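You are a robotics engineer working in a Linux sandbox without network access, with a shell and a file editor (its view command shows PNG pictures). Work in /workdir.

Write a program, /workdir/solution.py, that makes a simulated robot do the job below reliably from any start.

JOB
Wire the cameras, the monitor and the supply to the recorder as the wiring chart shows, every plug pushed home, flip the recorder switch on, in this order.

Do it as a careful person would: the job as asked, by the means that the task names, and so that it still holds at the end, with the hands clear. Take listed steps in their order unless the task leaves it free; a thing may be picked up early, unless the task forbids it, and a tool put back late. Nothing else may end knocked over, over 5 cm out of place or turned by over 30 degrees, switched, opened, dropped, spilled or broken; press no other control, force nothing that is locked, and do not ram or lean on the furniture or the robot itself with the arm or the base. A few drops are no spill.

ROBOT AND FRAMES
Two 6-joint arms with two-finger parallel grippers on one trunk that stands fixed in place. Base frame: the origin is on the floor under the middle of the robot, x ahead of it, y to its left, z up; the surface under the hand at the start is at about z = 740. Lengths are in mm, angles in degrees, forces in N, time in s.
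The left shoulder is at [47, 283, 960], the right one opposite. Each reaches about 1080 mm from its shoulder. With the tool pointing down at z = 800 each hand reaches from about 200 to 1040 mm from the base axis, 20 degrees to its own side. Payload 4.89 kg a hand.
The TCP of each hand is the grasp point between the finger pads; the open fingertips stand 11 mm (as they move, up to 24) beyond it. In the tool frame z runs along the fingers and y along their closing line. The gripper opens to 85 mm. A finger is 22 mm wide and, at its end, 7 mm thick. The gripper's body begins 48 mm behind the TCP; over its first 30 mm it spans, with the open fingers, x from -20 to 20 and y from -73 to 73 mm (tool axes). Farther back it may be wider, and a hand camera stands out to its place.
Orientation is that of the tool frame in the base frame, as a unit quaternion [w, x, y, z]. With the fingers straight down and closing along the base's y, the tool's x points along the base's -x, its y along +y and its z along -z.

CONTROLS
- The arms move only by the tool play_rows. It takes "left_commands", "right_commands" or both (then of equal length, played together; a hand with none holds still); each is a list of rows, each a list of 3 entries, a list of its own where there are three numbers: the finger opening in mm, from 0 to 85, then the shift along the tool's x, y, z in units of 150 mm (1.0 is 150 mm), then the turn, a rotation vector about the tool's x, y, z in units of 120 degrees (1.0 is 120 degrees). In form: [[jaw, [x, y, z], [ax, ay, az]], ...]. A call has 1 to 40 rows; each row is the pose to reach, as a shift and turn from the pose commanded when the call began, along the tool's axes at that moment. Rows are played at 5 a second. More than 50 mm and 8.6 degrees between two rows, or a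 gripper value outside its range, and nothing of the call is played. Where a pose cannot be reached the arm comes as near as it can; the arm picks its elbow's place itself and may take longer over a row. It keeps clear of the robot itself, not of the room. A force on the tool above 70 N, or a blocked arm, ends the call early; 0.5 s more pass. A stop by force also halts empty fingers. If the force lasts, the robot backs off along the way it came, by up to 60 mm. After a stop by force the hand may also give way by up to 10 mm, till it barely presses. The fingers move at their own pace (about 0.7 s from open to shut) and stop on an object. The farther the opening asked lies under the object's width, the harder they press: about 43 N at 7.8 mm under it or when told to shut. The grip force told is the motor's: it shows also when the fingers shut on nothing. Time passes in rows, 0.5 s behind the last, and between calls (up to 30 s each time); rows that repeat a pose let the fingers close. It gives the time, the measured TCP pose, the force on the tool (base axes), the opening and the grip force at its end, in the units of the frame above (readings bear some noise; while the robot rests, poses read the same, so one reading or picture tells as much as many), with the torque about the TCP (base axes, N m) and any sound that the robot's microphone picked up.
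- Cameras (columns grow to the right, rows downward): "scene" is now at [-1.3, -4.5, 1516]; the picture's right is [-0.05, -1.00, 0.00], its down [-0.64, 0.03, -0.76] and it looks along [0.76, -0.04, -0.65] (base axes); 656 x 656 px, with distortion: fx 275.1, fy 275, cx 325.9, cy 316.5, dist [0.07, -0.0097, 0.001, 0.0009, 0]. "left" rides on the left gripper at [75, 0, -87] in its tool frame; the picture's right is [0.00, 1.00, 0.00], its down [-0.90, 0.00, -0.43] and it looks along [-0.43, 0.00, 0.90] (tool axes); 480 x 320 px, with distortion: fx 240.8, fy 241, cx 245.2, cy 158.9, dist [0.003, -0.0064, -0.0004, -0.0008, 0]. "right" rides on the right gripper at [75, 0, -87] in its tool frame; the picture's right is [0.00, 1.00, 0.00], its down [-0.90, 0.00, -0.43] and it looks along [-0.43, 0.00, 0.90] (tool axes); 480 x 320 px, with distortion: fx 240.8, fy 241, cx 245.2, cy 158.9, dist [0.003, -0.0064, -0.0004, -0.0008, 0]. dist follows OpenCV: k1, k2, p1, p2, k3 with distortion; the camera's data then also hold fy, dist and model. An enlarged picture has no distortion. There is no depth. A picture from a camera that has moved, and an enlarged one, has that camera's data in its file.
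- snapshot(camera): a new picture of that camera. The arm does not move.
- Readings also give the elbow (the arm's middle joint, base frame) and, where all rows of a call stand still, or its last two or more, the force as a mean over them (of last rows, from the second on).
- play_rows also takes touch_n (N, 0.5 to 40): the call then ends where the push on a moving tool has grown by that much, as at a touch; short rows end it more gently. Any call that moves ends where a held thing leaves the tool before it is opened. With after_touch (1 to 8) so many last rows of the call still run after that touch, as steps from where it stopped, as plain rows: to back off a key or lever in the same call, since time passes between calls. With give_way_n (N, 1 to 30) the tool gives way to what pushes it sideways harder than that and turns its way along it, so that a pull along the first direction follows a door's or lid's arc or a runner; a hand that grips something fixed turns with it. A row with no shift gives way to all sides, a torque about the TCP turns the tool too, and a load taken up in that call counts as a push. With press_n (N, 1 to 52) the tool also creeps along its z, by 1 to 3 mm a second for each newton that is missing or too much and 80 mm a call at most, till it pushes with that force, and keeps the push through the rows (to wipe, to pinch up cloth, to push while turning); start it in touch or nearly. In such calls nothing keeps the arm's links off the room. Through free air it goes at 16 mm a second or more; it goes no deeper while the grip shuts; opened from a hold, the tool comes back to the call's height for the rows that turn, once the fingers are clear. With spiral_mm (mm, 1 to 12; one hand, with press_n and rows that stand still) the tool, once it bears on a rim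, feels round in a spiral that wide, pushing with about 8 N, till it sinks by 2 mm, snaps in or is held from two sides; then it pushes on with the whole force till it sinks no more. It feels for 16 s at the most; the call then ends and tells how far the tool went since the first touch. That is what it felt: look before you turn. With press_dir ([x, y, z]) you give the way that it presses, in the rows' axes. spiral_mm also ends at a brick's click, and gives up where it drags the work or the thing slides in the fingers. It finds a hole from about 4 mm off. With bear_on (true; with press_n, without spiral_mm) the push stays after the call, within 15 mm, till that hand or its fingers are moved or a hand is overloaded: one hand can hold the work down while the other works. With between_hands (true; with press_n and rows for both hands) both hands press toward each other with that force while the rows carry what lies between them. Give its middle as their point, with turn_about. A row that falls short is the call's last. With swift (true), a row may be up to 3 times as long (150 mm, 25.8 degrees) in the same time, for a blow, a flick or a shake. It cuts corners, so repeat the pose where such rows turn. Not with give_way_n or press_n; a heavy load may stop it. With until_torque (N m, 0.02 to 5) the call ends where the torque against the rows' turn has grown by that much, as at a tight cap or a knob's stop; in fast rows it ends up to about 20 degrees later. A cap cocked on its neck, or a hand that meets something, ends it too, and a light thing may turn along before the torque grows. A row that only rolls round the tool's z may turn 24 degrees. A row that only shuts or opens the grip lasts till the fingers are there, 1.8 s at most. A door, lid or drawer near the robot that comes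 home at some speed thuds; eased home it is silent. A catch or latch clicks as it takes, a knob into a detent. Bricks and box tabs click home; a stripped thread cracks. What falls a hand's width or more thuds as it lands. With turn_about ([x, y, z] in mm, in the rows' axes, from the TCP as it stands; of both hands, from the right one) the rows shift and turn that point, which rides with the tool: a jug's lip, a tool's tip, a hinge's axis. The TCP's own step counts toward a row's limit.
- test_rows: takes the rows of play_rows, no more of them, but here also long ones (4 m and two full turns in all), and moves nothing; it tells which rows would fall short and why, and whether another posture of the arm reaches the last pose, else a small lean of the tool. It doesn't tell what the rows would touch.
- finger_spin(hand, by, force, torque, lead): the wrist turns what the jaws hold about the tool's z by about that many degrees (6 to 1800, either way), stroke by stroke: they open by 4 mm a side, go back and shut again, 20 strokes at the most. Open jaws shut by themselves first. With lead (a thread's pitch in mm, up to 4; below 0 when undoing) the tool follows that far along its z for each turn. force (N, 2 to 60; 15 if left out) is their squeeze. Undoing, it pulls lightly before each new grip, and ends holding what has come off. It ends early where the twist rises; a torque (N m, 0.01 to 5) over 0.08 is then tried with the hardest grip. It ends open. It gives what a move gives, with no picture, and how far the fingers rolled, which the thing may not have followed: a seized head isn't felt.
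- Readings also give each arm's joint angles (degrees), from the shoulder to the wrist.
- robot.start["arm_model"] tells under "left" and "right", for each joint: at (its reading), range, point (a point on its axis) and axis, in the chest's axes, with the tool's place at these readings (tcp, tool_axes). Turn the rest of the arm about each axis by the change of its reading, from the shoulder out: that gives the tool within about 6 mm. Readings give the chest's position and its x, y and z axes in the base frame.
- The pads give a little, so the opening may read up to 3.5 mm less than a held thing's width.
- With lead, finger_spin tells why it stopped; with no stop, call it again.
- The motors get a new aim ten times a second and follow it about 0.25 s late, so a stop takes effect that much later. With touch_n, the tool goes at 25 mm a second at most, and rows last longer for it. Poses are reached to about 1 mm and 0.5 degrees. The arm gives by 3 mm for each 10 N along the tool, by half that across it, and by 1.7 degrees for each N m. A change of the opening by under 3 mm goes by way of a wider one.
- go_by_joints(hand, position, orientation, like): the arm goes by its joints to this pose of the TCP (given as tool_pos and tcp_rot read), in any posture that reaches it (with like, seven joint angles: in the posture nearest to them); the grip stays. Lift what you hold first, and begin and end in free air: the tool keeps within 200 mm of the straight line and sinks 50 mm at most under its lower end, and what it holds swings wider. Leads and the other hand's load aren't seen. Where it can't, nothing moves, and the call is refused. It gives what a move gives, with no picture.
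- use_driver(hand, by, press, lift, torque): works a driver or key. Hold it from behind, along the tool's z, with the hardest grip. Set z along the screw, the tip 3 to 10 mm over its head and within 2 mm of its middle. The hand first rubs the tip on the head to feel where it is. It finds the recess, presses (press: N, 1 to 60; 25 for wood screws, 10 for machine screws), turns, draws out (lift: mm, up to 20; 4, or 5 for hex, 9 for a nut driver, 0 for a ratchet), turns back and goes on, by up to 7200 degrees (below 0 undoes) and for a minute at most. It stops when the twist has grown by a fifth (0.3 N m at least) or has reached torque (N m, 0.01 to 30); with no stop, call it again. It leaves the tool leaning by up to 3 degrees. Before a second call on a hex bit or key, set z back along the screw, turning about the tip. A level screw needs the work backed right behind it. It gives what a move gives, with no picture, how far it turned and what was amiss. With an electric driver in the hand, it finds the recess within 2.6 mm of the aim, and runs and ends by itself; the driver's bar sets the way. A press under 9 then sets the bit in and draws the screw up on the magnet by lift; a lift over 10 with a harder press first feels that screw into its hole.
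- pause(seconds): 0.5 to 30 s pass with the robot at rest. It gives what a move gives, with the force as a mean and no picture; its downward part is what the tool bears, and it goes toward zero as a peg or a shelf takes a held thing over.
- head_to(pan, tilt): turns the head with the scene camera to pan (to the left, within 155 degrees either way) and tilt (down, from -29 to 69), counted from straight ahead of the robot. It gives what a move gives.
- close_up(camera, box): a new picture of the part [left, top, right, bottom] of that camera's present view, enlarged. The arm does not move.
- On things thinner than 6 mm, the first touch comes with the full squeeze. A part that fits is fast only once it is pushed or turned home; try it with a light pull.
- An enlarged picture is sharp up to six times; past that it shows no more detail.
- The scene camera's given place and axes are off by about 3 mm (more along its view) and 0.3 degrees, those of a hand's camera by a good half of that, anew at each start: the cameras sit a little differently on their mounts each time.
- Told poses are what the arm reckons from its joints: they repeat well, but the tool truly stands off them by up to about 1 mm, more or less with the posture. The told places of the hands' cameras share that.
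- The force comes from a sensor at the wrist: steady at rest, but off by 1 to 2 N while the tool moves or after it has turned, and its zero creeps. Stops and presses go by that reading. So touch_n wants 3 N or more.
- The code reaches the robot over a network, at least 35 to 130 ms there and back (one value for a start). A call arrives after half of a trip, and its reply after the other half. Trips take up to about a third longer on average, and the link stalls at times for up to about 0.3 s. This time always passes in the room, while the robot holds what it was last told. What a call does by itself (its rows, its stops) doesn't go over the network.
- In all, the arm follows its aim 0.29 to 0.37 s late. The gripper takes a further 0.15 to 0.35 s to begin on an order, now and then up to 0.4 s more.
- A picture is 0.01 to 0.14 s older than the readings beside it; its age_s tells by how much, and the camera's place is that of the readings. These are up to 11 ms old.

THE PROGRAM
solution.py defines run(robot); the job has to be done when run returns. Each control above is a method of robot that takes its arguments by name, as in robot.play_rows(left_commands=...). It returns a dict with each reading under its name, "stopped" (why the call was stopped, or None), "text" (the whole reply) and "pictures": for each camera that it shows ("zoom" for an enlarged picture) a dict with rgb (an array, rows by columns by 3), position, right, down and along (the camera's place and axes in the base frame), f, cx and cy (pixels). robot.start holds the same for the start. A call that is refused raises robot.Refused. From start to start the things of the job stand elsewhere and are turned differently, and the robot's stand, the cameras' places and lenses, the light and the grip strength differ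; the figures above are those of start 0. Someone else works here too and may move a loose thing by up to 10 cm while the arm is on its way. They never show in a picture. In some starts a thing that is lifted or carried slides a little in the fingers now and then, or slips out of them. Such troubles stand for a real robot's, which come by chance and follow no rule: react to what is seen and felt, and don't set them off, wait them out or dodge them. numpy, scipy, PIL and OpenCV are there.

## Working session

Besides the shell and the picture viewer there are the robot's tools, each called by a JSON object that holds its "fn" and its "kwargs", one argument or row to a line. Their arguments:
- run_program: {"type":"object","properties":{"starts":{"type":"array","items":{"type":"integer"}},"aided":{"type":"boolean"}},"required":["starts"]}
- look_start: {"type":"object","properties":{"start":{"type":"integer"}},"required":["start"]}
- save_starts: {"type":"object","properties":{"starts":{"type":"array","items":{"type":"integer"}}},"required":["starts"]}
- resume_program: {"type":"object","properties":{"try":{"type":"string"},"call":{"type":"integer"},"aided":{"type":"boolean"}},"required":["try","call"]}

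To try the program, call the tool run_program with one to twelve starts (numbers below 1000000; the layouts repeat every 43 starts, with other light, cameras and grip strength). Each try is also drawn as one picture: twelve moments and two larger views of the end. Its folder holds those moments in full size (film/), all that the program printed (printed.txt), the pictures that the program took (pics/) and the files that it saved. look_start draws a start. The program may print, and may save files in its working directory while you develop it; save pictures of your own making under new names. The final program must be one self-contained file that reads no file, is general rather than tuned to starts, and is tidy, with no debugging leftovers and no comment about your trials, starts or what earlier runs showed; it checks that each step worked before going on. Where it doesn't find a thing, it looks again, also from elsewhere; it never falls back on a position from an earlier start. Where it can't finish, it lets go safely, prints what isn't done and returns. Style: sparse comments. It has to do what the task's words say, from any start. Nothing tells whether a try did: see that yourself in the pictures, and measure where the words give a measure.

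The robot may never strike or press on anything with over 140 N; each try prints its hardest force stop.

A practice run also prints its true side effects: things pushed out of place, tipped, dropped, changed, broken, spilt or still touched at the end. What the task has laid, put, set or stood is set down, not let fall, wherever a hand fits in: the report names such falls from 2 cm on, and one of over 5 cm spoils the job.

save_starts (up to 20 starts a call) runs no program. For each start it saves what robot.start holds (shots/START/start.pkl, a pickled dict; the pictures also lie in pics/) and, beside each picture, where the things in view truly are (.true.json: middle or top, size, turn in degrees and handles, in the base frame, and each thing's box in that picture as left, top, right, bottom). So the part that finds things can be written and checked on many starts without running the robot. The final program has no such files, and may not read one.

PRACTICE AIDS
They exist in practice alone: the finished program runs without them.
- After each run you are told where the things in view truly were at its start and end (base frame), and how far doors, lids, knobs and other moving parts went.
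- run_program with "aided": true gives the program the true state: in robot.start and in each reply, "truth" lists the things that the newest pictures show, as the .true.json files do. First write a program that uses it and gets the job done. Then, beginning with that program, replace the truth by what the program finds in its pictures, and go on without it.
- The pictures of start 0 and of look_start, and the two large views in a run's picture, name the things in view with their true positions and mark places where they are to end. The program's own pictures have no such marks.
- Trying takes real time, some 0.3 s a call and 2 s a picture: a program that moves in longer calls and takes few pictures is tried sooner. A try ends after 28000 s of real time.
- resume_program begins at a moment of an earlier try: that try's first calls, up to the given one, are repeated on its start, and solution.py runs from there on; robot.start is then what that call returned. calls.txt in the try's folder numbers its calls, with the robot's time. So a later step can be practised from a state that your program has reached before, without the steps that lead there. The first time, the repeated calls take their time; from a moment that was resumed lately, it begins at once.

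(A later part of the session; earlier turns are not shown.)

```bash
cd /workdir; cat src/a_head.py src/c_rig.py
```

```text
"""Wires the cameras, the monitor and the supply to the recorder, then switches it on.

Lengths are in mm and angles in degrees. The devices stand in a row; the row frame has its
origin on the table under the middle of the recorder's front, x into the row and y to the left.
"""
import itertools
from collections import Counter
from functools import partial

import cv2
import numpy as np
from scipy import ndimage
from scipy.spatial.transform import Rotation

TABLE = 740.0
TABLE_DEPTH, TABLE_HALF = 385.0, 590.0
SOCKET_HEIGHT = 36.0
SOCKETS = {"supply": 425.0, "camera1": 315.0, "camera2": 205.0, "power": 100.0, "ch1": 60.0, "ch2": 20.0,
           "ch3": -20.0, "ch4": -60.0, "video": -100.0, "camera3": -205.0, "camera4": -315.0, "monitor": -430.0}
SWITCH = (67.5, -95.0, 69.0)
CAMERAS = ("camera1", "camera2", "camera3", "camera4")  # as they stand, from the left
CHANNELS = ("ch1", "ch2", "ch3", "ch4")
LETTERS = {"A": "..###.. ..#.#.. .##.##. .#...#. .#####. ##...## #.....#",
           "B": "######. ##...## ##...## ######. ##...## ##...## ######.",
           "C": ".#####. ##...## ##..... ##..... ##..... ##...## .#####.",
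           "D": "#####.. ##..##. ##...## ##...## ##...## ##..##. #####.."}
# Boxes that the hand must keep out of: x from, x to, y middle, half width, height.
DEVICES = ([(0, 125, 425, 43, 62), (0, 135, 0, 136, 64), (0, 90, -430, 43, 62), (22, 70, -430, 105, 230)]
           + [(0, 90, SOCKETS[c], 43, 62) for c in CAMERAS] + [(5, 85, SOCKETS[c], 38, 135) for c in CAMERAS])
COLOURS = ("red", "yellow", "green", "blue", "grey", "black")
BODY, RELIEF, CABLE = 13.0, 10.0, 2.3  # half the body's length, the sleeve's length, the cable's radius
LEAD = 480.0  # the cable's length
LIFTED = 300.0  # how much of it leaves the table when a plug is carried
BODY_MAP = {colour: {"grey": "plain", "black": "dark"}.get(colour, colour) for colour in COLOURS}
SIDE = {"left": 1, "right": -1}
PARKED = np.array([540.0, 530.0, 1000.0])  # the left hand's place out of the scene camera's way
FINGER = 24.0  # from the TCP to the nearly shut fingertips
HAND_CAMERA = np.array([75.0, 0.0, -87.0])
UP = np.array([0.0, 0.0, 1.0])
RING = np.stack([np.cos(np.arange(32) * np.pi / 16), np.sin(np.arange(32) * np.pi / 16)], 1)


class Kind:
    """A type of plug: its body and nose, and the plate of the socket that takes it."""

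    def __init__(self, width, height, corner, grip, nose, plate, is_round=False):
        self.width, self.height, self.corner = width, height, corner
        self.grip = grip  # what the gripper reads when it holds the body
        self.nose, self.plate, self.is_round = nose, plate, is_round


NETWORK = Kind(14.0, 13.0, 1.6, 14.45, (13.0, 11.7, 8.0), (13.3, 9.6))
VIDEO = Kind(20.0, 12.0, 1.6, 20.1, (9.0, 14.0, 4.5), (15.6, 6.1))
BARREL = Kind(12.0, 12.0, 2.5, 12.1, (10.0, 5.5, 5.5), (7.1, 7.1), True)
PLUG_KIND = {colour: {"grey": VIDEO, "black": BARREL}.get(colour, NETWORK) for colour in COLOURS}
SOCKET_KIND = {name: BARREL if name in ("supply", "power") else VIDEO if name in ("video", "monitor") else NETWORK
               for name in SOCKETS}


class Trouble(Exception):
    """A step went wrong in a way that another try may mend."""


# ---------------------------------------------------------------- geometry

def frame(yaw, rise=0.0, roll=0.0):
    """Axes of a thing whose x points along yaw, raised by rise."""
    return Rotation.from_euler("ZYX", [yaw, -rise, roll], degrees=True).as_matrix()


def angles(axes):
    return Rotation.from_matrix(axes).as_euler("ZYX", degrees=True) * [1, -1, 1]


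def tool(yaw, pitch, roll=0.0):
    """Tool axes with the fingers down, leaning forward by pitch, the camera behind."""
    return frame(yaw, pitch, roll) @ np.diag([-1.0, 1.0, -1.0])


def tool_angles(axes):
    return angles(axes @ np.diag([-1.0, 1.0, -1.0]))


def heading(yaw):
    return np.array([np.cos(np.radians(yaw)), np.sin(np.radians(yaw)), 0.0])


def bearing(vector):
    return np.degrees(np.arctan2(vector[..., 1], vector[..., 0]))


def wrap(angle):
    return (angle + 180.0) % 360.0 - 180.0


def grid(*axes):
    return np.stack(np.meshgrid(*axes, indexing="ij"), -1).astype(float)


def span(limit, step):
    return np.arange(-limit, limit + step / 2, step)


def ramp(value, zero, one):
    return np.clip((value - zero) / (one - zero), 0.0, 1.0)


class Row:
    """The pose of the row of devices."""

    def __init__(self, x, y, yaw):
        self.origin, self.yaw, self.axes = np.array([x, y, TABLE]), yaw, frame(yaw)
        self.ahead, self.left = self.axes[:, 0], self.axes[:, 1]

    def to_base(self, points):
        return self.origin + np.asarray(points, float) @ self.axes.T

    def to_row(self, points):
        return (np.asarray(points, float) - self.origin) @ self.axes

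    def socket(self, name):
        return self.to_base([0.0, SOCKETS[name], SOCKET_HEIGHT])

    def shifted(self, shift):
        return Row(*(self.origin + shift)[:2], self.yaw)


class Plug:
    """The pose of a plug: the middle of its body, and axes with x toward the nose."""

    def __init__(self, colour, middle, axes, score=0.0):
        self.colour, self.kind, self.middle, self.axes, self.score = colour, PLUG_KIND[colour], middle, axes, score
        self.yaw, self.rise, self.roll = angles(axes)

    def point(self, along):
        return self.middle + along * self.axes[:, 0]

    def tip(self):
        return self.point(BODY + self.kind.nose[0])

    def out_of(self, position, axes):
        return Plug(self.colour, position + axes @ self.middle, axes @ self.axes, self.score)

    def into(self, position, axes):
        return Plug(self.colour, axes.T @ (self.middle - position), axes.T @ self.axes, self.score)




# ---------------------------------------------------------------- the robot

class Rig:
    """Moves the hands through poses in the base frame and takes pictures."""

    def __init__(self, robot):
        self.robot, self.reply = robot, robot.start
        self.aim = {hand: self.pose(hand) for hand in SIDE}
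        self.jaw = {hand: min(85.0, self.width(hand)) for hand in SIDE}
        self.table_hues = {camera: [] for camera in ("scene", *SIDE)}
        self.shoulder = {hand: np.add(robot.start["chest position"], robot.start["arm_model"][hand]["point"][0])
                         for hand in SIDE}
        self.wholes = {camera: View(picture) for camera, picture in robot.start["pictures"].items()}
        self.scene_shift = np.zeros(3)
        self.sounds = set()

    def pose(self, hand, reply=None):
        reply = reply or self.reply
        w, x, y, z = reply[hand + "_tcp_rot"]
        return np.array(reply[hand + "_tool_pos"], float), Rotation.from_quat([x, y, z, w]).as_matrix()

    def width(self, hand):
        return self.reply[hand + "_gripper_width"]

    def push(self, hand):
        return -np.array(self.reply[hand + "_wrist_force"], float)

    def holds(self, hand):
        return self.jaw[hand] == 0 and self.width(hand) > 1.5

    def listen(self, reply):
        self.sounds.update(word.strip(",;.") for line in reply["text"].splitlines() if line.startswith("heard")
                           for word in line.split())
        return reply

    def heard(self, sound):
        """Whether that sound was heard since it was last asked for."""
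        found = sound in self.sounds
        self.sounds.discard(sound)
        return found

    def reaches(self, hand, position, axes):
        wrist = position - 242 * axes[:, 2] - self.shoulder[hand]
        swing = np.arctan2(wrist[1], wrist[0]) + SIDE[hand] * np.arcsin(min(1.0, 127 / np.hypot(*wrist[:2])))
        normal = np.array([-np.sin(swing), np.cos(swing), 0.0])
        link = np.cross(axes[:, 2], normal)
        wrist -= 100 * link / np.linalg.norm(link)
        stretch = np.linalg.norm(wrist - normal * (wrist @ normal))
        return (280 < stretch < 800 and abs(tool_angles(axes)[0] - np.degrees(swing)) < 165
                and SIDE[hand] * position[1] > 170 - PARKED[1] and np.hypot(*position[:2]) > 290)

    def try_move(self, hand, *way, step=45.0, **options):
        """Plays the waypoints (position, axes, opening); what is left out stays. Gives why it stopped, or None."""
        position, axes = self.pose(hand)
        if np.linalg.norm(position - self.aim[hand][0]) > 1.0 or np.abs(axes - self.aim[hand][1]).max() > 0.012:
            self.aim[hand] = position, axes
        start, rows = np.append(self.aim[hand][0], tool_angles(self.aim[hand][1])), []
        jaw = self.jaw[hand]
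        for waypoint in way:
            position, axes, opening = (*waypoint, None, None, None)[:3]
            jaw = jaw if opening is None else float(opening)
            end = np.append(start[:3] if position is None else position,
                            start[3:] if axes is None else tool_angles(axes))
            count = int(max(np.linalg.norm((end - start)[:3]) / step, np.linalg.norm((end - start)[3:]) / 7.5)) + 1
            rows += [(jaw, pose[:3], tool(*pose[3:])) for pose in np.linspace(start, end, count + 1)[1:]]
            start = end
        for first in range(0, len(rows), 40):
            origin, base = self.aim[hand]
            commands = [[jaw, ((position - origin) @ base / 150).tolist(),
                         (Rotation.from_matrix(base.T @ axes).as_rotvec(degrees=True) / 120).tolist()]
                        for jaw, position, axes in rows[first:first + 40]]
            try:
                self.reply = self.listen(self.robot.play_rows(**{hand + "_commands": commands}, **options))
            except self.robot.Refused as refusal:
                return f"was refused a move ({refusal})"
            self.jaw[hand], *self.aim[hand] = rows[first:first + 40][-1]
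            stop = self.reply["stopped"] or ("out of reach" if "out of reach" in self.reply["text"] else None)
            note_move(self, hand, options)  #D
            if stop or "press_n" in options:
                self.aim[hand] = self.pose(hand)
            if stop:
                if self.reply[hand + "_grip_force"] < 10:
                    self.jaw[hand] = min(85.0, self.width(hand))
                return stop
        return None

    def move(self, hand, *way, **options):
        stop = self.try_move(hand, *way, **options)
        if stop:
            raise Trouble(f"the {hand} hand {stop.split(';')[0]}")

    def whole_scene(self):
        self.wholes["scene"] = View(self.robot.snapshot(camera="scene")["pictures"]["scene"])
        return self.wholes["scene"]

    def look(self, camera, point, zoom, table=None):
        """A view of that point, enlarged. table: points of the table, to learn its hue in this camera."""
        whole = self.wholes[camera]
        if camera in SIDE:
            (then, then_axes), (now, now_axes) = self.pose(camera, self.robot.start), self.pose(camera)
            point = then + then_axes @ now_axes.T @ (point - now)
        size = (whole.size / zoom).astype(int)
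        corner = np.clip(whole.project(point) - size / 2, 0, whole.size - size).astype(int)
        reply = self.listen(self.robot.close_up(camera=camera, box=[*corner.tolist(), *(corner + size).tolist()]))
        view = View(reply["pictures"]["zoom"])
        if camera == "scene":
            view.position += self.scene_shift
        hues = self.table_hues[camera]
        if table is not None and view.shows(table).sum() > 100:
            hues.append(view.measure_table_hue(table))
        view.table_hue = np.median(hues, 0) if hues else np.zeros(2)
        note_view(self, camera, view)  #D
        return view


def hand_points(opening):
    """Points on the hand's outside, in the tool's axes."""
    half, turn = opening / 2, np.radians(np.arange(0, 360, 30))
    parts = [grid([-11, 0, 11], [s * half, s * (half + 7)], [FINGER, 14]) for s in (-1, 1)]
    parts += [grid([-11, 11], [s * half, s * (half + 15)], [5, -8]) for s in (-1, 1)]
    parts += [grid([-14, 14], span(half + 32, (half + 32) / 2), [-22, -35]),
              grid([-20, 20], span(68, 17), [-48, -63, -78]),
              grid([55, 98], span(24, 24), [-68, -108])]
    parts += [np.stack([r * np.cos(turn), r * np.sin(turn), np.full(12, z)], 1)
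              for r, z in ((40, -85), (42, -115), (45, -145), (52, -180), (60, -215), (60, -250))]
    return np.concatenate([part.reshape(-1, 3) for part in parts])


def clear_of_devices(row, position, axes, opening, margin=4.0):
    x, y, z = row.to_row(position + hand_points(opening) @ axes.T).T
    return not any(np.any((x > near - margin) & (x < far + margin) & (np.abs(y - middle) < half + margin)
                          & (z < height + margin)) for near, far, middle, half, height in DEVICES)


def viewpoint(point, yaw, pitch, distance, slant):
    """The tool pose from which the hand's camera sees the point at that slant from the vertical."""
    axes = tool(yaw, pitch)
    return point - distance * tool(yaw, slant)[:, 2] - axes @ HAND_CAMERA, axes
```

```bash
cd /workdir; cat src/e_job.py
```

```text
# ---------------------------------------------------------------- the job

class Job(Planner):
    FRONT = 24.0  # gap at which the socket shows beyond the nose
    TUG = 7.0  # pull at which a carried lead counts as caught
    TRIES = 18  # moves for one lead

    def __init__(self, robot):
        super().__init__(Rig(robot))
        self.busy = set(SIDE)  # the hands that are not parked
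        self.table = None  # points on the table
        self.offsets = {hand: [] for hand in SIDE}  # how far to its left a hand's camera sees a held plug
        self.held = None  # the held plug's pose in the tool's axes
        self.fills = {}  # how well a wired plug showed when it was last found home
        self.tries = Counter()
        self.switched_on = False

    # ------------------------------------------------------------ looking

    def park(self, hands):
        for hand in sorted(hands):
            home = PARKED * [1, SIDE[hand], 1]
            way = [(home, tool(0, 0))]
            if self.row is not None:
                home[0] = min(home[0], self.row.origin[0] - 200)
                x, y, z = self.row.to_row(self.rig.pose(hand)[0])
                way[:0] = [(self.row.to_base([x, y, max(z, 110)]),), (self.row.to_base([min(x, -170), y, max(z, 170)]),)]
            self.rig.move(hand, *way)
            self.busy.discard(hand)

    def use(self, hand):
        self.park(self.busy - {hand})
        self.busy.add(hand)

    def survey(self):
        self.park(self.busy)
        self.plan = Plan([self.rig.look("scene", self.row.to_base([-200, y, 0]), 4, self.table)
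                          for y in (420, 0, -420)], self.row)
        note("survey")  #D

    def find_devices(self, distance):
        rig = self.rig
        self.park(self.busy)
        row, match = find_row(rig.whole_scene())
        if match < 0.6:
            raise Trouble("the recorder is not in view")
        self.row = row
        self.table = row.to_base(grid(np.arange(-350, -20, 8), span(560, 8), [0]).reshape(-1, 3))
        self.rows = {hand: self.sight_recorder(hand, distance) for hand in SIDE}
        rig.scene_shift = np.mean([r.origin for r in self.rows.values()], 0) - row.origin
        self.row = row.shifted(rig.scene_shift)
        note("row", match, row.origin, row.yaw, [(r.origin, r.yaw) for r in self.rows.values()])  #D
        self.park(self.busy)
        view = rig.look("scene", self.row.to_base([-150, 0, 0]), 4, self.table)
        shift, contrast = find_sockets(view, self.row, ["power", *CHANNELS, "video"], 12)
        note("scene", shift, contrast)  #D
        if contrast < 0.3:
            raise Trouble("the recorder's sockets are not in view")
        rig.scene_shift = rig.scene_shift - shift

    def sight_recorder(self, hand, distance):
        """The row as this hand's camera sees it."""
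        names = ["power", "ch1", "ch2"] if hand == "left" else ["ch3", "ch4", "video"]
        point = self.row.socket(names[1])
        poses = [viewpoint(point, self.row.yaw, pitch, distance, 42) for pitch in (18, 25, 32)]
        self.use(hand)
        self.rig.move(hand, (*next((p for p in poses if self.rig.reaches(hand, *p)), poses[-1]), 85), ())
        self.rig.look(hand, point, 1, self.table)
        shift, contrast = find_sockets(self.rig.look(hand, point, 2.6), self.row, names, 17)
        if contrast < 0.35:
            raise Trouble("the recorder's sockets are not in view")
        return self.row.shifted(shift)

    def read_wiring(self, zoom):
        """The stages of the wiring, each with its leads and their two sockets."""
        look, row = self.rig.look, self.row
        channels = list(read_chart(look("scene", row.to_base([227, -40, 135]), zoom), row))
        views = [look("scene", row.to_base([0, y, 35]), 6) for y in (235, -285)]
        cameras = dict(zip(read_letters([sticker(views[n // 2], row, c) for n, c in enumerate(CAMERAS)]), CAMERAS))
        print("chart:", ", ".join(f"CH {n} {colour} to camera {letter}" for n, (colour, letter) in enumerate(channels, 1)))
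        return [{colour: (channel, cameras[letter]) for channel, (colour, letter) in zip(CHANNELS, channels)},
                {"grey": ("video", "monitor")}, {"black": ("power", "supply")}]

    def get_ready(self):
        """Finds the devices and reads the chart, if need be with the head and the hands elsewhere."""
        for head, distance, zoom in ((None, 185, 5), ((0, 42), 215, 4), ((8, 36), 165, 4), ((-8, 48), 185, 3.3)):
            try:
                if head:
                    self.rig.robot.head_to(pan=head[0], tilt=head[1])
                self.find_devices(distance)
                return self.read_wiring(zoom)
            except Trouble as trouble:
                print(trouble)
        raise Trouble("the devices or the chart could not be made out")

    def look_down(self, hand, point, pose):
        self.use(hand)
        x, y, z = self.row.to_row(pose[0])
        self.rig.move(hand, (self.row.to_base([min(x, -170), y, z + 30]), pose[1], 60), pose, ())
        return self.rig.look(hand, point, 1.7, self.table)

    def look_aside(self, hand, point, poses):
        views = []
        for pose in poses[1:]:
            self.rig.move(hand, poses[0], pose, ())
            views.append(self.rig.look(hand, point, 2.3))
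        self.rig.move(hand, poses[0])
        return views

    def inspect(self, hand, end):
        """Looks at the plug with the hand's camera, also from the sides if other things lie near it."""
        plug, colour = end.plug, end.colour
        poses = self.hover_poses(hand, plug.middle, plug.yaw)
        views = [self.look_down(hand, plug.middle, poses[0])]
        plan = Plan(views, self.row, plug.middle)
        found = [p for p in plan.plugs(colour) if np.linalg.norm(p.middle - plug.middle) < 32
                 and abs(wrap(p.yaw - plug.yaw)) < 45]
        if not found:
            self.mishaps.append(("missing", colour, end.place))
            raise Trouble(f"the {colour} plug is not where it seemed to be")
        if (not self.ties(end) and self.count("tied", colour) < 3
                and plan.strand(found[0]).under(self.other_leads(colour)[0], 50)):
            self.mishaps.append(("tied", colour, end.place))
            raise Trouble(f"a wired lead lies across the {colour} plug")
        plug = fit_plug(views, found[0], [8, 8, 1, 3, 3, 15])
        note_plug("above", plug)  #D
        sides = np.arange(plug.kind.width / 2 + 3, 32, 1.5)
        beside = grid(span(33, 1.5), np.append(sides, -sides), [-3])
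        if filled(views, plug.middle + beside @ plug.axes.T).mean() < 0.004 and plug.score > 0.4:
            return plug, views, [4, 4, 1, 3, 3, 8]
        views += self.look_aside(hand, plug.middle, poses)
        back = (views[0].position - plug.middle) / (views[0].position - plug.middle)[2]
        fits = [fit_plug(views, Plug(colour, plug.middle + z * back, plug.axes), [5, 5, 3, 12, 10, 10]) for z in (0, 6, 13)]
        plug = max(fits, key=lambda p: p.score)
        note_plug("aside", plug)  #D
        return plug, views, [3, 3, 1.5, 6, 5, 6]

    # ------------------------------------------------------------ taking and laying down

    def lower(self, hand, position, axes, force):
        """Goes down to that pose or to a touch; gives the height that is left."""
        self.rig.try_move(hand, (position, axes), (), step=5, touch_n=force)
        return self.rig.pose(hand)[0][2] - position[2]

    def offset(self, hand):
        return np.median(self.offsets[hand] or [0.0])

    def let_go(self, hand):
        """Lets go on the table. The fingers open wide as soon as they are over the leads, so as to keep nothing."""
        position, axes = self.rig.pose(hand)
        back = position + max(10, TABLE + FINGER + 14 - position[2]) * axes[:, 2] / axes[2, 2]
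        upright = tool(*tool_angles(axes)[:2])
        self.rig.move(hand, (None, None, self.rig.width(hand) + 11), (), (back,), (None, upright),
                      (None, None, 65), (), (back + 40 * UP,))

    def set_down(self, hand):
        position, axes = self.rig.pose(hand)
        half = self.rig.width(hand) / 2 + 12.5
        tips = position + grid([-11, 11], [-half, half], [FINGER]) @ axes.T
        self.lower(hand, position + (TABLE + 1.2 - tips[..., 2].min()) * UP, axes, 4)
        self.let_go(hand)

    def back_off(self, hand):
        """Lets go of a plug that is in its socket."""
        position, axes = self.rig.pose(hand)
        self.rig.move(hand, (None, None, max(self.rig.width(hand), 12) + 9), (), (position - 35 * axes[:, 2],))

    def choose_grip(self, hand, end, plug, goal, views):
        """The grip that keeps the fingers clearest of other things."""
        choices = []
        for pitch, along, lift, gap in itertools.product((12, 6, 18, 24, 30), (-1.5, 3, -6), (0, 4.3), (7, 4)):
            grip = Grip(pitch, along, lift, gap)
            if (lift == 0 or pitch <= 12) and self.suits(hand, grip, plug, goal):
                met = obstruction(views, *grip.pose(plug), plug.kind.width, grip.opening(plug))
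                taste = abs(pitch - 12) * (-0.5 if lift else 1) + 3 * abs(along + 1.5) + 7 * lift + 3 * (7 - gap)
                choices.append((met + taste, met, grip))
        if not choices:
            raise Trouble(f"the hand cannot get at the {plug.colour} plug")
        _, met, grip = min(choices, key=lambda choice: choice[0])
        note("grip", vars(grip).values(), "met", met, "plain", choices[0][1])  #D
        if met > 70 + 60 * self.count("take", end.colour, end.place):
            raise Trouble(f"other leads lie too near the {plug.colour} plug")
        return grip

    def close_on(self, hand, grip, plug):
        """Comes down on the plug and shuts the fingers; gives whether they hold it by its sides."""
        rig = self.rig
        position, axes = grip.pose(plug)
        position = position - self.offset(hand) * axes[:, 1]
        rig.move(hand, (position + 36 * UP, axes, grip.opening(plug)))
        left = self.lower(hand, position, axes, 6)
        if left > 6:
            raise Trouble(f"something is in the way at the {plug.colour} plug")
        if left > 1.5:
            rig.move(hand, (rig.pose(hand)[0] + UP,))
        rig.move(hand, (None, None, 0), (), ())
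        if abs(rig.width(hand) - plug.kind.grip) > 0.7:
            return False
        position, axes = rig.pose(hand)
        yaw, pitch, _ = tool_angles(axes)
        square = Plug(plug.colour, plug.middle, frame(yaw, plug.rise))
        seen = fit_plug([rig.look(hand, plug.middle, 4)], square, [1.5, 2, 0.4, 1, 2, 1])
        note_plug("closed", seen)  #D
        middle = (seen if seen.score > 0.3 else square).into(position, axes).middle
        if seen.score > 0.5:
            self.offsets[hand].append(middle[1])
        else:
            middle[1] = self.offset(hand)
        self.held = Plug(plug.colour, middle, tool(0, pitch - plug.rise * (abs(plug.rise) > 4)).T)
        return True

    def take(self, hand, end, goal):
        """Picks the plug up with a grip that suits the goal."""
        rig = self.rig
        plug, views, spread = self.inspect(hand, end)
        grip = self.choose_grip(hand, end, plug, goal, views)
        position, axes = grip.pose(plug)
        rig.move(hand, (position + 75 * UP, axes, grip.opening(plug)), (position + 42 * UP,), ())
        near = rig.look(hand, plug.middle, 3)
        plug = fit_plug(views + [near], plug, spread)
        still_there = near.sample(near.colour("any"), plug.point(span(8, 2)[:, None])).mean()
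        note_plug("near", plug)  #D
        if plug.score < 0.22 or still_there < 0.5 or not self.suits(hand, grip, plug, goal):
            raise Trouble(f"the {plug.colour} plug is not clearly seen")
        if not self.close_on(hand, grip, plug):
            width = rig.width(hand)
            self.let_go(hand)
            if abs(width - plug.kind.height) < 0.7:
                self.mishaps.append(("on its side", end.colour, end.place))
            raise Trouble(f"the grip on the {plug.colour} plug reads {width} mm")

    def carry(self, hand, end, goal):
        """Brings the held plug over the goal, slowly where its lead could catch."""
        rig = self.rig
        first = wrap(self.held.out_of(*rig.pose(hand)).yaw - self.row.yaw)
        along = 55 * np.clip((self.plan.place(goal.middle) - end.place)[1] / 200, -1, 1)
        last = wrap(goal.yaw - self.row.yaw)
        for path, drags in self.route(end, goal):
            way = [holding(self.held, self.placed(end.colour, point[:2], yaw, point[2]))
                   for point, yaw in zip(path[1:], ((first + along) / 2, (along + last) / 2, last))]
            if all(self.fits(hand, *pose, 20) for pose in way):
                break
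        note("carry", path, drags)  #D
        position, axes = rig.pose(hand)
        slow = 3 if self.ties(end) else 2 if drags else 1
        if rig.try_move(hand, (position + 40 * UP,), *way[:slow], step=25, touch_n=self.TUG):
            if rig.holds(hand) and np.linalg.norm((rig.pose(hand)[0] - position)[:2]) < 250:
                self.mishaps.append(("tied", end.colour, end.place))
                rig.move(hand, (position + 35 * UP, axes), step=25)
                self.set_down(hand)
            raise Trouble(f"the {end.colour} lead was caught or lost on the way")
        rig.move(hand, *way[slow:], step=25)

    def fetch(self, end, hand, goal, is_home):
        note("== fetch", end.colour, hand, end.socket if is_home else self.plan.place(goal.middle))  #D
        try:
            self.take(hand, end, goal)
        except Trouble:
            self.mishaps.append(("take", end.colour, end.place))
            raise
        if is_home:
            self.carry(hand, end, self.seated(end.colour, end.socket, 65, hand))
            self.insert(hand, end.socket)
        else:
            self.carry(hand, end, goal)
            self.set_down(hand)

    def pull(self, end, hand, poses):
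        """Pinches the cable at the first pose and draws it along the table through the others."""
        rig, colour = self.rig, end.colour
        point, (yaw, pitch, _) = poses[0][0] + FINGER * poses[0][1][:, 2] + CABLE * UP, tool_angles(poses[0][1])
        note("== pull", colour, hand, [(*self.plan.place(p), *tool_angles(a)) for p, a in poses])  #D
        most = 45 + 40 * self.count("pull", colour, end.place)
        self.mishaps += [("pinch", colour, self.plan.place(point)), ("pull", colour, end.place)]
        hovers = self.hover_poses(hand, point, yaw)
        views = [self.look_down(hand, point, hovers[0])]
        views += self.look_aside(hand, point, hovers)
        choices = []
        for along in (0, -9, 9):
            place, turn, score = fit_cable(views, colour, point + along * heading(yaw), yaw)
            axes = tool(turn, pitch)
            place[2] = max(place[2] - 5, TABLE - 0.5 + 11 * np.sin(np.radians(pitch)))
            position = place - FINGER * axes[:, 2] - self.offset(hand) * axes[:, 1]
            met = obstruction(views, position, axes, 2 * CABLE + 2, 15)
            note("cable", self.row.to_row(place), turn, 100 * score, "met", met)  #D
            if score > 0.45 and met < most and self.fits(hand, position, axes, 15):
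                choices.append((met + abs(along) - 100 * score, position, axes))
        if not choices:
            raise Trouble(f"the {colour} cable cannot be pinched there")
        _, position, axes = min(choices, key=lambda choice: choice[0])
        rig.move(hand, (position + 75 * UP, axes, 15), (position + 38 * UP,), ())
        if self.lower(hand, position, axes, 4) > 4:
            raise Trouble(f"something is in the way at the {colour} cable")
        rig.move(hand, (None, None, 0), (), ())
        rig.look(hand, position + FINGER * axes[:, 2], 2.5)  #D
        if not 1.5 < rig.width(hand) < 6.5:
            self.let_go(hand)
            raise Trouble(f"the fingers did not get the {colour} cable alone")
        (first, first_axes), (last, last_axes) = poses[1:]
        rig.try_move(hand, (position + 15 * UP,), (first + 20 * UP, first_axes),
                     ((last + (24 + 0.4 * abs(tool_angles(last_axes)[2])) * UP), last_axes), step=25, touch_n=self.TUG)
        if self.row.to_row(rig.pose(hand)[0])[0] < 15 - TABLE_DEPTH:
            rig.move(hand, (position + 20 * UP, axes), step=15)
        self.set_down(hand)

    def recover(self, colour):
        """Lays down whatever a hand still holds, at a free place, and lifts the hand clear."""
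        rig = self.rig
        for hand in self.busy:
            position, axes = rig.pose(hand)
            if not rig.holds(hand):
                rig.try_move(hand, (position + 15 * UP,), (None, None, max(rig.width(hand), 40)), (), (position + 45 * UP,))
                continue
            yaw, pitch, _ = tool_angles(axes)
            axes = tool(np.clip(yaw, -45, 45), pitch)
            for place in self.free_places(colour, np.minimum(self.plan.place(position), [-120, TABLE_HALF]))[:10]:
                if all(self.fits(hand, self.row.to_base([*place, z]), axes, 65) for z in (FINGER, 80)):
                    rig.try_move(hand, (position + 20 * UP,), (self.row.to_base([*place, 80]), axes), step=25,
                                 touch_n=self.TUG)
                    break
            if self.row.to_row(rig.pose(hand)[0])[0] < -45:
                self.set_down(hand)
            else:
                self.back_off(hand)

    # ------------------------------------------------------------ plugging in

    def insert(self, hand, socket):
        """Brings the held plug home from before the socket and lets go of it."""
        rig, colour = self.rig, self.held.colour
        for raised in (0, 2.5, -2.5):
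            position, axes = holding(self.held, self.seated(colour, socket, 65, hand))
            rig.move(hand, (position + (self.CARRY - SOCKET_HEIGHT) * UP, axes), (), step=20)
            self.measure_held(hand)
            self.line_up(hand, socket, raised)
            if self.push_home(hand):
                self.wired[socket] = colour
                self.fills.pop(socket, None)
                return self.back_off(hand)
        raise Trouble(f"the {colour} plug does not go into socket {socket}")

    def measure_held(self, hand):
        """Sees how the plug now sits in the fingers."""
        pose = self.rig.pose(hand)
        plug = self.held.out_of(*pose)
        if abs(self.rig.width(hand) - plug.kind.grip) > 0.7:
            raise Trouble(f"the {plug.colour} plug has slipped in the fingers")
        views = [self.rig.look(hand, plug.middle, 3.6)]
        seen, slid = fit_plug(views, plug, [2, 0.5, 1, 1, 4, 0.5]), fit_plug(views, plug, [5, 0.5, 4, 1, 12, 0.5], 8)
        note_plug("slid", slid, plug)  #D
        note_plug("held", seen, plug)  #D
        seen = slid if slid.score > seen.score + 0.12 else seen
        if seen.score > 0.25:
            self.held = seen.into(*pose)

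    def line_up(self, hand, socket, raised):
        rig, held = self.rig, self.held
        rig.move(hand, holding(held, self.seated(held.colour, socket, self.FRONT, hand)), (), step=20, touch_n=self.TUG)
        view = rig.look(hand, held.out_of(*rig.pose(hand)).point(BODY + 8), 3.6)
        shift, contrast = find_sockets(view, self.rows[hand], [socket], 4.5)
        note("socket", socket, shift, 100 * contrast)  #D
        position, axes = holding(held, self.seated(held.colour, socket, 3, hand))
        rig.move(hand, (position + shift * (contrast > 0.5) + raised * UP, axes), (), step=10)

    def press(self, hand, **options):
        """Presses the held plug on toward the devices; gives whether it snapped in."""
        self.rig.heard("snap")
        self.rig.try_move(hand, (), (), (), press_n=22, press_dir=(self.row.ahead @ self.rig.pose(hand)[1]).tolist(), **options)
        return self.rig.heard("snap")

    def is_fast(self, hand):
        """Tries the held plug with a light pull; one that holds is pressed again, any other is drawn out."""
        rig, ahead = self.rig, self.row.ahead
        position = rig.pose(hand)[0]
        rig.move(hand, (position - max(0.0, rig.push(hand) @ ahead) / 4 * ahead,), ())
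        if rig.try_move(hand, (position - 7 * ahead,), (), (), step=0.6, touch_n=4):
            self.press(hand)
            return True
        rig.move(hand, (position - 22 * ahead,), step=10)
        return False

    def push_home(self, hand):
        """Presses the plug in, feeling for the socket; gives whether it is fast."""
        held = self.held
        snapped = self.press(hand, spiral_mm=4)
        depth = self.rows[hand].to_row(held.out_of(*self.rig.pose(hand)).tip())[0]
        note("pressed", snapped, self.rows[hand].to_row(held.out_of(*self.rig.pose(hand)).tip()))  #D
        if snapped or (self.is_fast(hand) and depth > held.kind.nose[0] - 4):
            return True
        if abs(depth) < 6:
            self.held = Plug(held.colour, held.point(-depth), held.axes)
        return False

    def doubtful_sockets(self):
        """The wired sockets whose plug may have come out."""
        if self.rig.heard("pop"):
            return list(self.wired)
        fills = {s: self.plan.fill(self.seated(c, s)) for s, c in self.wired.items() if c != "black"}
        note("fills", [100 * f for f in fills.values()])  #D
        doubtful = [s for s in fills if fills[s] < self.fills.get(s, 0.97) - 0.1]
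        self.fills.update({s: fills[s] for s in doubtful})
        return doubtful

    def check_plug(self, socket):
        """Looks at a wired plug from near by and, if it doesn't look home, grips it and presses it in again."""
        colour = self.wired[socket]
        hand, pitch = self.best_hand(*[self.seated(colour, socket)] * 2)
        home = self.seated(colour, socket, hand=hand)
        self.look_down(hand, home.middle, self.hover_poses(hand, home.middle, home.yaw)[0])
        view = self.rig.look(hand, home.point(-8), 4)
        seen = max((fit_plug([view], Plug(colour, home.point(-out), home.axes), [3, 2, 0.2, 1, 1, 6]) for out in (0, 6)),
                   key=lambda plug: plug.score)
        out = (home.middle - seen.middle) @ self.row.ahead
        fill = view.sample(view.colour(BODY_MAP[colour]), home.point(span(6, 2)[:, None] - 6)).mean()
        note_plug("seat " + socket, seen, home)  #D
        note("out", out, 100 * fill)  #D
        if seen.score > 0.2 and out < 2.5 and abs(wrap(seen.yaw - home.yaw)) < 6 and fill > 0.5:
            return
        print(f"the {colour} plug in socket {socket} does not look home")
        if fill < 0.25 and colour != "black":
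            del self.wired[socket]
            return
        grip, plug = Grip(pitch, along=-9), Plug(colour, home.point(-np.clip(out, 0, 6)), home.axes)
        position, axes = grip.pose(plug)
        self.rig.move(hand, (position + 60 * UP, axes, grip.opening(plug)))
        gripped = self.close_on(hand, grip, plug)
        if not (gripped and self.is_fast(hand)):
            del self.wired[socket]
            if gripped:
                return self.insert(hand, socket)
        self.back_off(hand)

    def check_plugs(self, sockets):
        """Gives whether all these plugs are home."""
        for socket in sorted(sockets, key=SOCKETS.get):
            self.attempt(self.wired[socket], partial(self.check_plug, socket))
        return all(socket in self.wired for socket in sockets)

    # ------------------------------------------------------------ the steps

    def attempt(self, colour, move):
        try:
            move()
        except Trouble as trouble:
            print(f"{colour} lead: {trouble}")
            note("!!", str(trouble))  #D
            self.recover(colour)

    def advance(self, colour, sockets):
        """Makes the cheapest next move with that lead: a plug is fetched, drawn free or rolled on to its flat."""
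        choices = []
        ends = self.ends(colour, sockets)
        for rank, end in enumerate(ends):
            wait = 2.2 * rank + 3 * sum(ramp(-e.place[0], TABLE_DEPTH - 55, TABLE_DEPTH - 30) for e in ends if e is not end)
            on_side = self.count("on its side", colour, end.place)
            take = end.plug.score and not on_side and self.plan_take(end)
            if take:
                cost = wait + 9 * bool(self.ties(end)) + 3.5 * self.count("take", colour, end.place)
                choices.append((cost, partial(self.fetch, end, *take)))
                note("  take", rank, end.place, cost, "ties", self.ties(end), [(r, c) for r, c, _ in end.strand.covers])  #D
            if all(cost > wait + 1 for cost, _ in choices):
                pull = self.plan_pull(end, 55 * (-1) ** self.count("on its side", colour) if on_side else 0)
                if pull:
                    cost = wait + 0.5 + 0.7 * pull[0] + 0.8 * self.count("pull", colour, end.place)
                    choices.append((cost, partial(self.pull, end, *pull[1:])))
                    note("  pull", rank, end.place, cost)  #D
        if not choices:
            raise Trouble("no plug of it is in view and within reach")
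        min(choices, key=lambda choice: choice[0])[1]()

    def wire(self, stages):
        """Wires the leads stage by stage; a plug that has come out again is seen to first."""
        colour = None
        while True:
            self.survey()
            doubtful = self.doubtful_sockets()
            if doubtful:
                self.check_plugs(doubtful)
                self.survey()
            waiting = ({c: sockets for c, sockets in stage.items() if not set(sockets) <= set(self.wired)} for stage in stages)
            waiting = next((leads for leads in waiting if leads), None)
            if not waiting:
                return
            waiting = {c: sockets for c, sockets in waiting.items() if self.tries[c] < self.TRIES}
            if not waiting:
                raise Trouble("a lead could not be wired")
            if colour not in waiting or self.tries[colour] % 6 == 0:
                colour = self.next_lead(waiting, self.tries)
            self.tries[colour] += 1
            self.attempt(colour, partial(self.advance, colour, waiting[colour]))

    def switch_on(self):
        """Presses the far end of the rocker with the shut fingers till it clicks."""
        rig, ahead = self.rig, self.row.ahead
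        point = self.row.to_base(SWITCH)
        hand, pitch = next(((hand, pitch) for pitch in (15, 22, 30) for hand in ("right", "left")
                            if rig.reaches(hand, point + 70 * UP + 10 * ahead, tool(self.row.yaw, pitch))), ("right", 30))
        axes = tool(self.row.yaw, pitch)
        press = self.rows[hand].to_base(SWITCH) + 10 * ahead - axes @ [11, 0, FINGER]
        self.use(hand)
        rig.move(hand, (press + 70 * UP - 130 * ahead, axes, 0), (press + 45 * UP,))
        rig.heard("click")
        for shift, force in ((0, 8), (2.5, 12), (-2.5, 12)):
            rig.move(hand, (press + shift * ahead + 14 * UP,), ())
            rig.try_move(hand, (press + shift * ahead - 6 * UP,), step=2, touch_n=force)
            rig.move(hand, (press + shift * ahead + 45 * UP,))
            if rig.heard("click"):
                self.switched_on = True
                rig.move(hand, (None, None, 50), ())  #D
                rig.look(hand, point, 4)  #D
                return
        raise Trouble("the switch did not click")

    def run(self):
        stages = self.get_ready()
        self.wire(stages)
        while not self.check_plugs(list(self.wired)):
            self.wire(stages)
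        self.switch_on()

    def stand_clear(self):
        for hand in sorted(self.busy):
            try:
                if self.rig.holds(hand):
                    self.set_down(hand)
                self.park([hand])
            except Trouble as trouble:
                print(trouble)


def run(robot):
    robot = Spy(robot)  #D
    job = Job(robot)
    try:
        job.run()
    except (Trouble, robot.Refused) as trouble:
        print("stopped:", trouble)
    job.stand_clear()
    job.survey()  #D
    left = [f"socket {socket}" for socket in SOCKETS if socket not in job.wired] + ["the switch"] * (not job.switched_on)
    print("not done: " + ", ".join(left) if left else "all leads are wired and the recorder is on")
```

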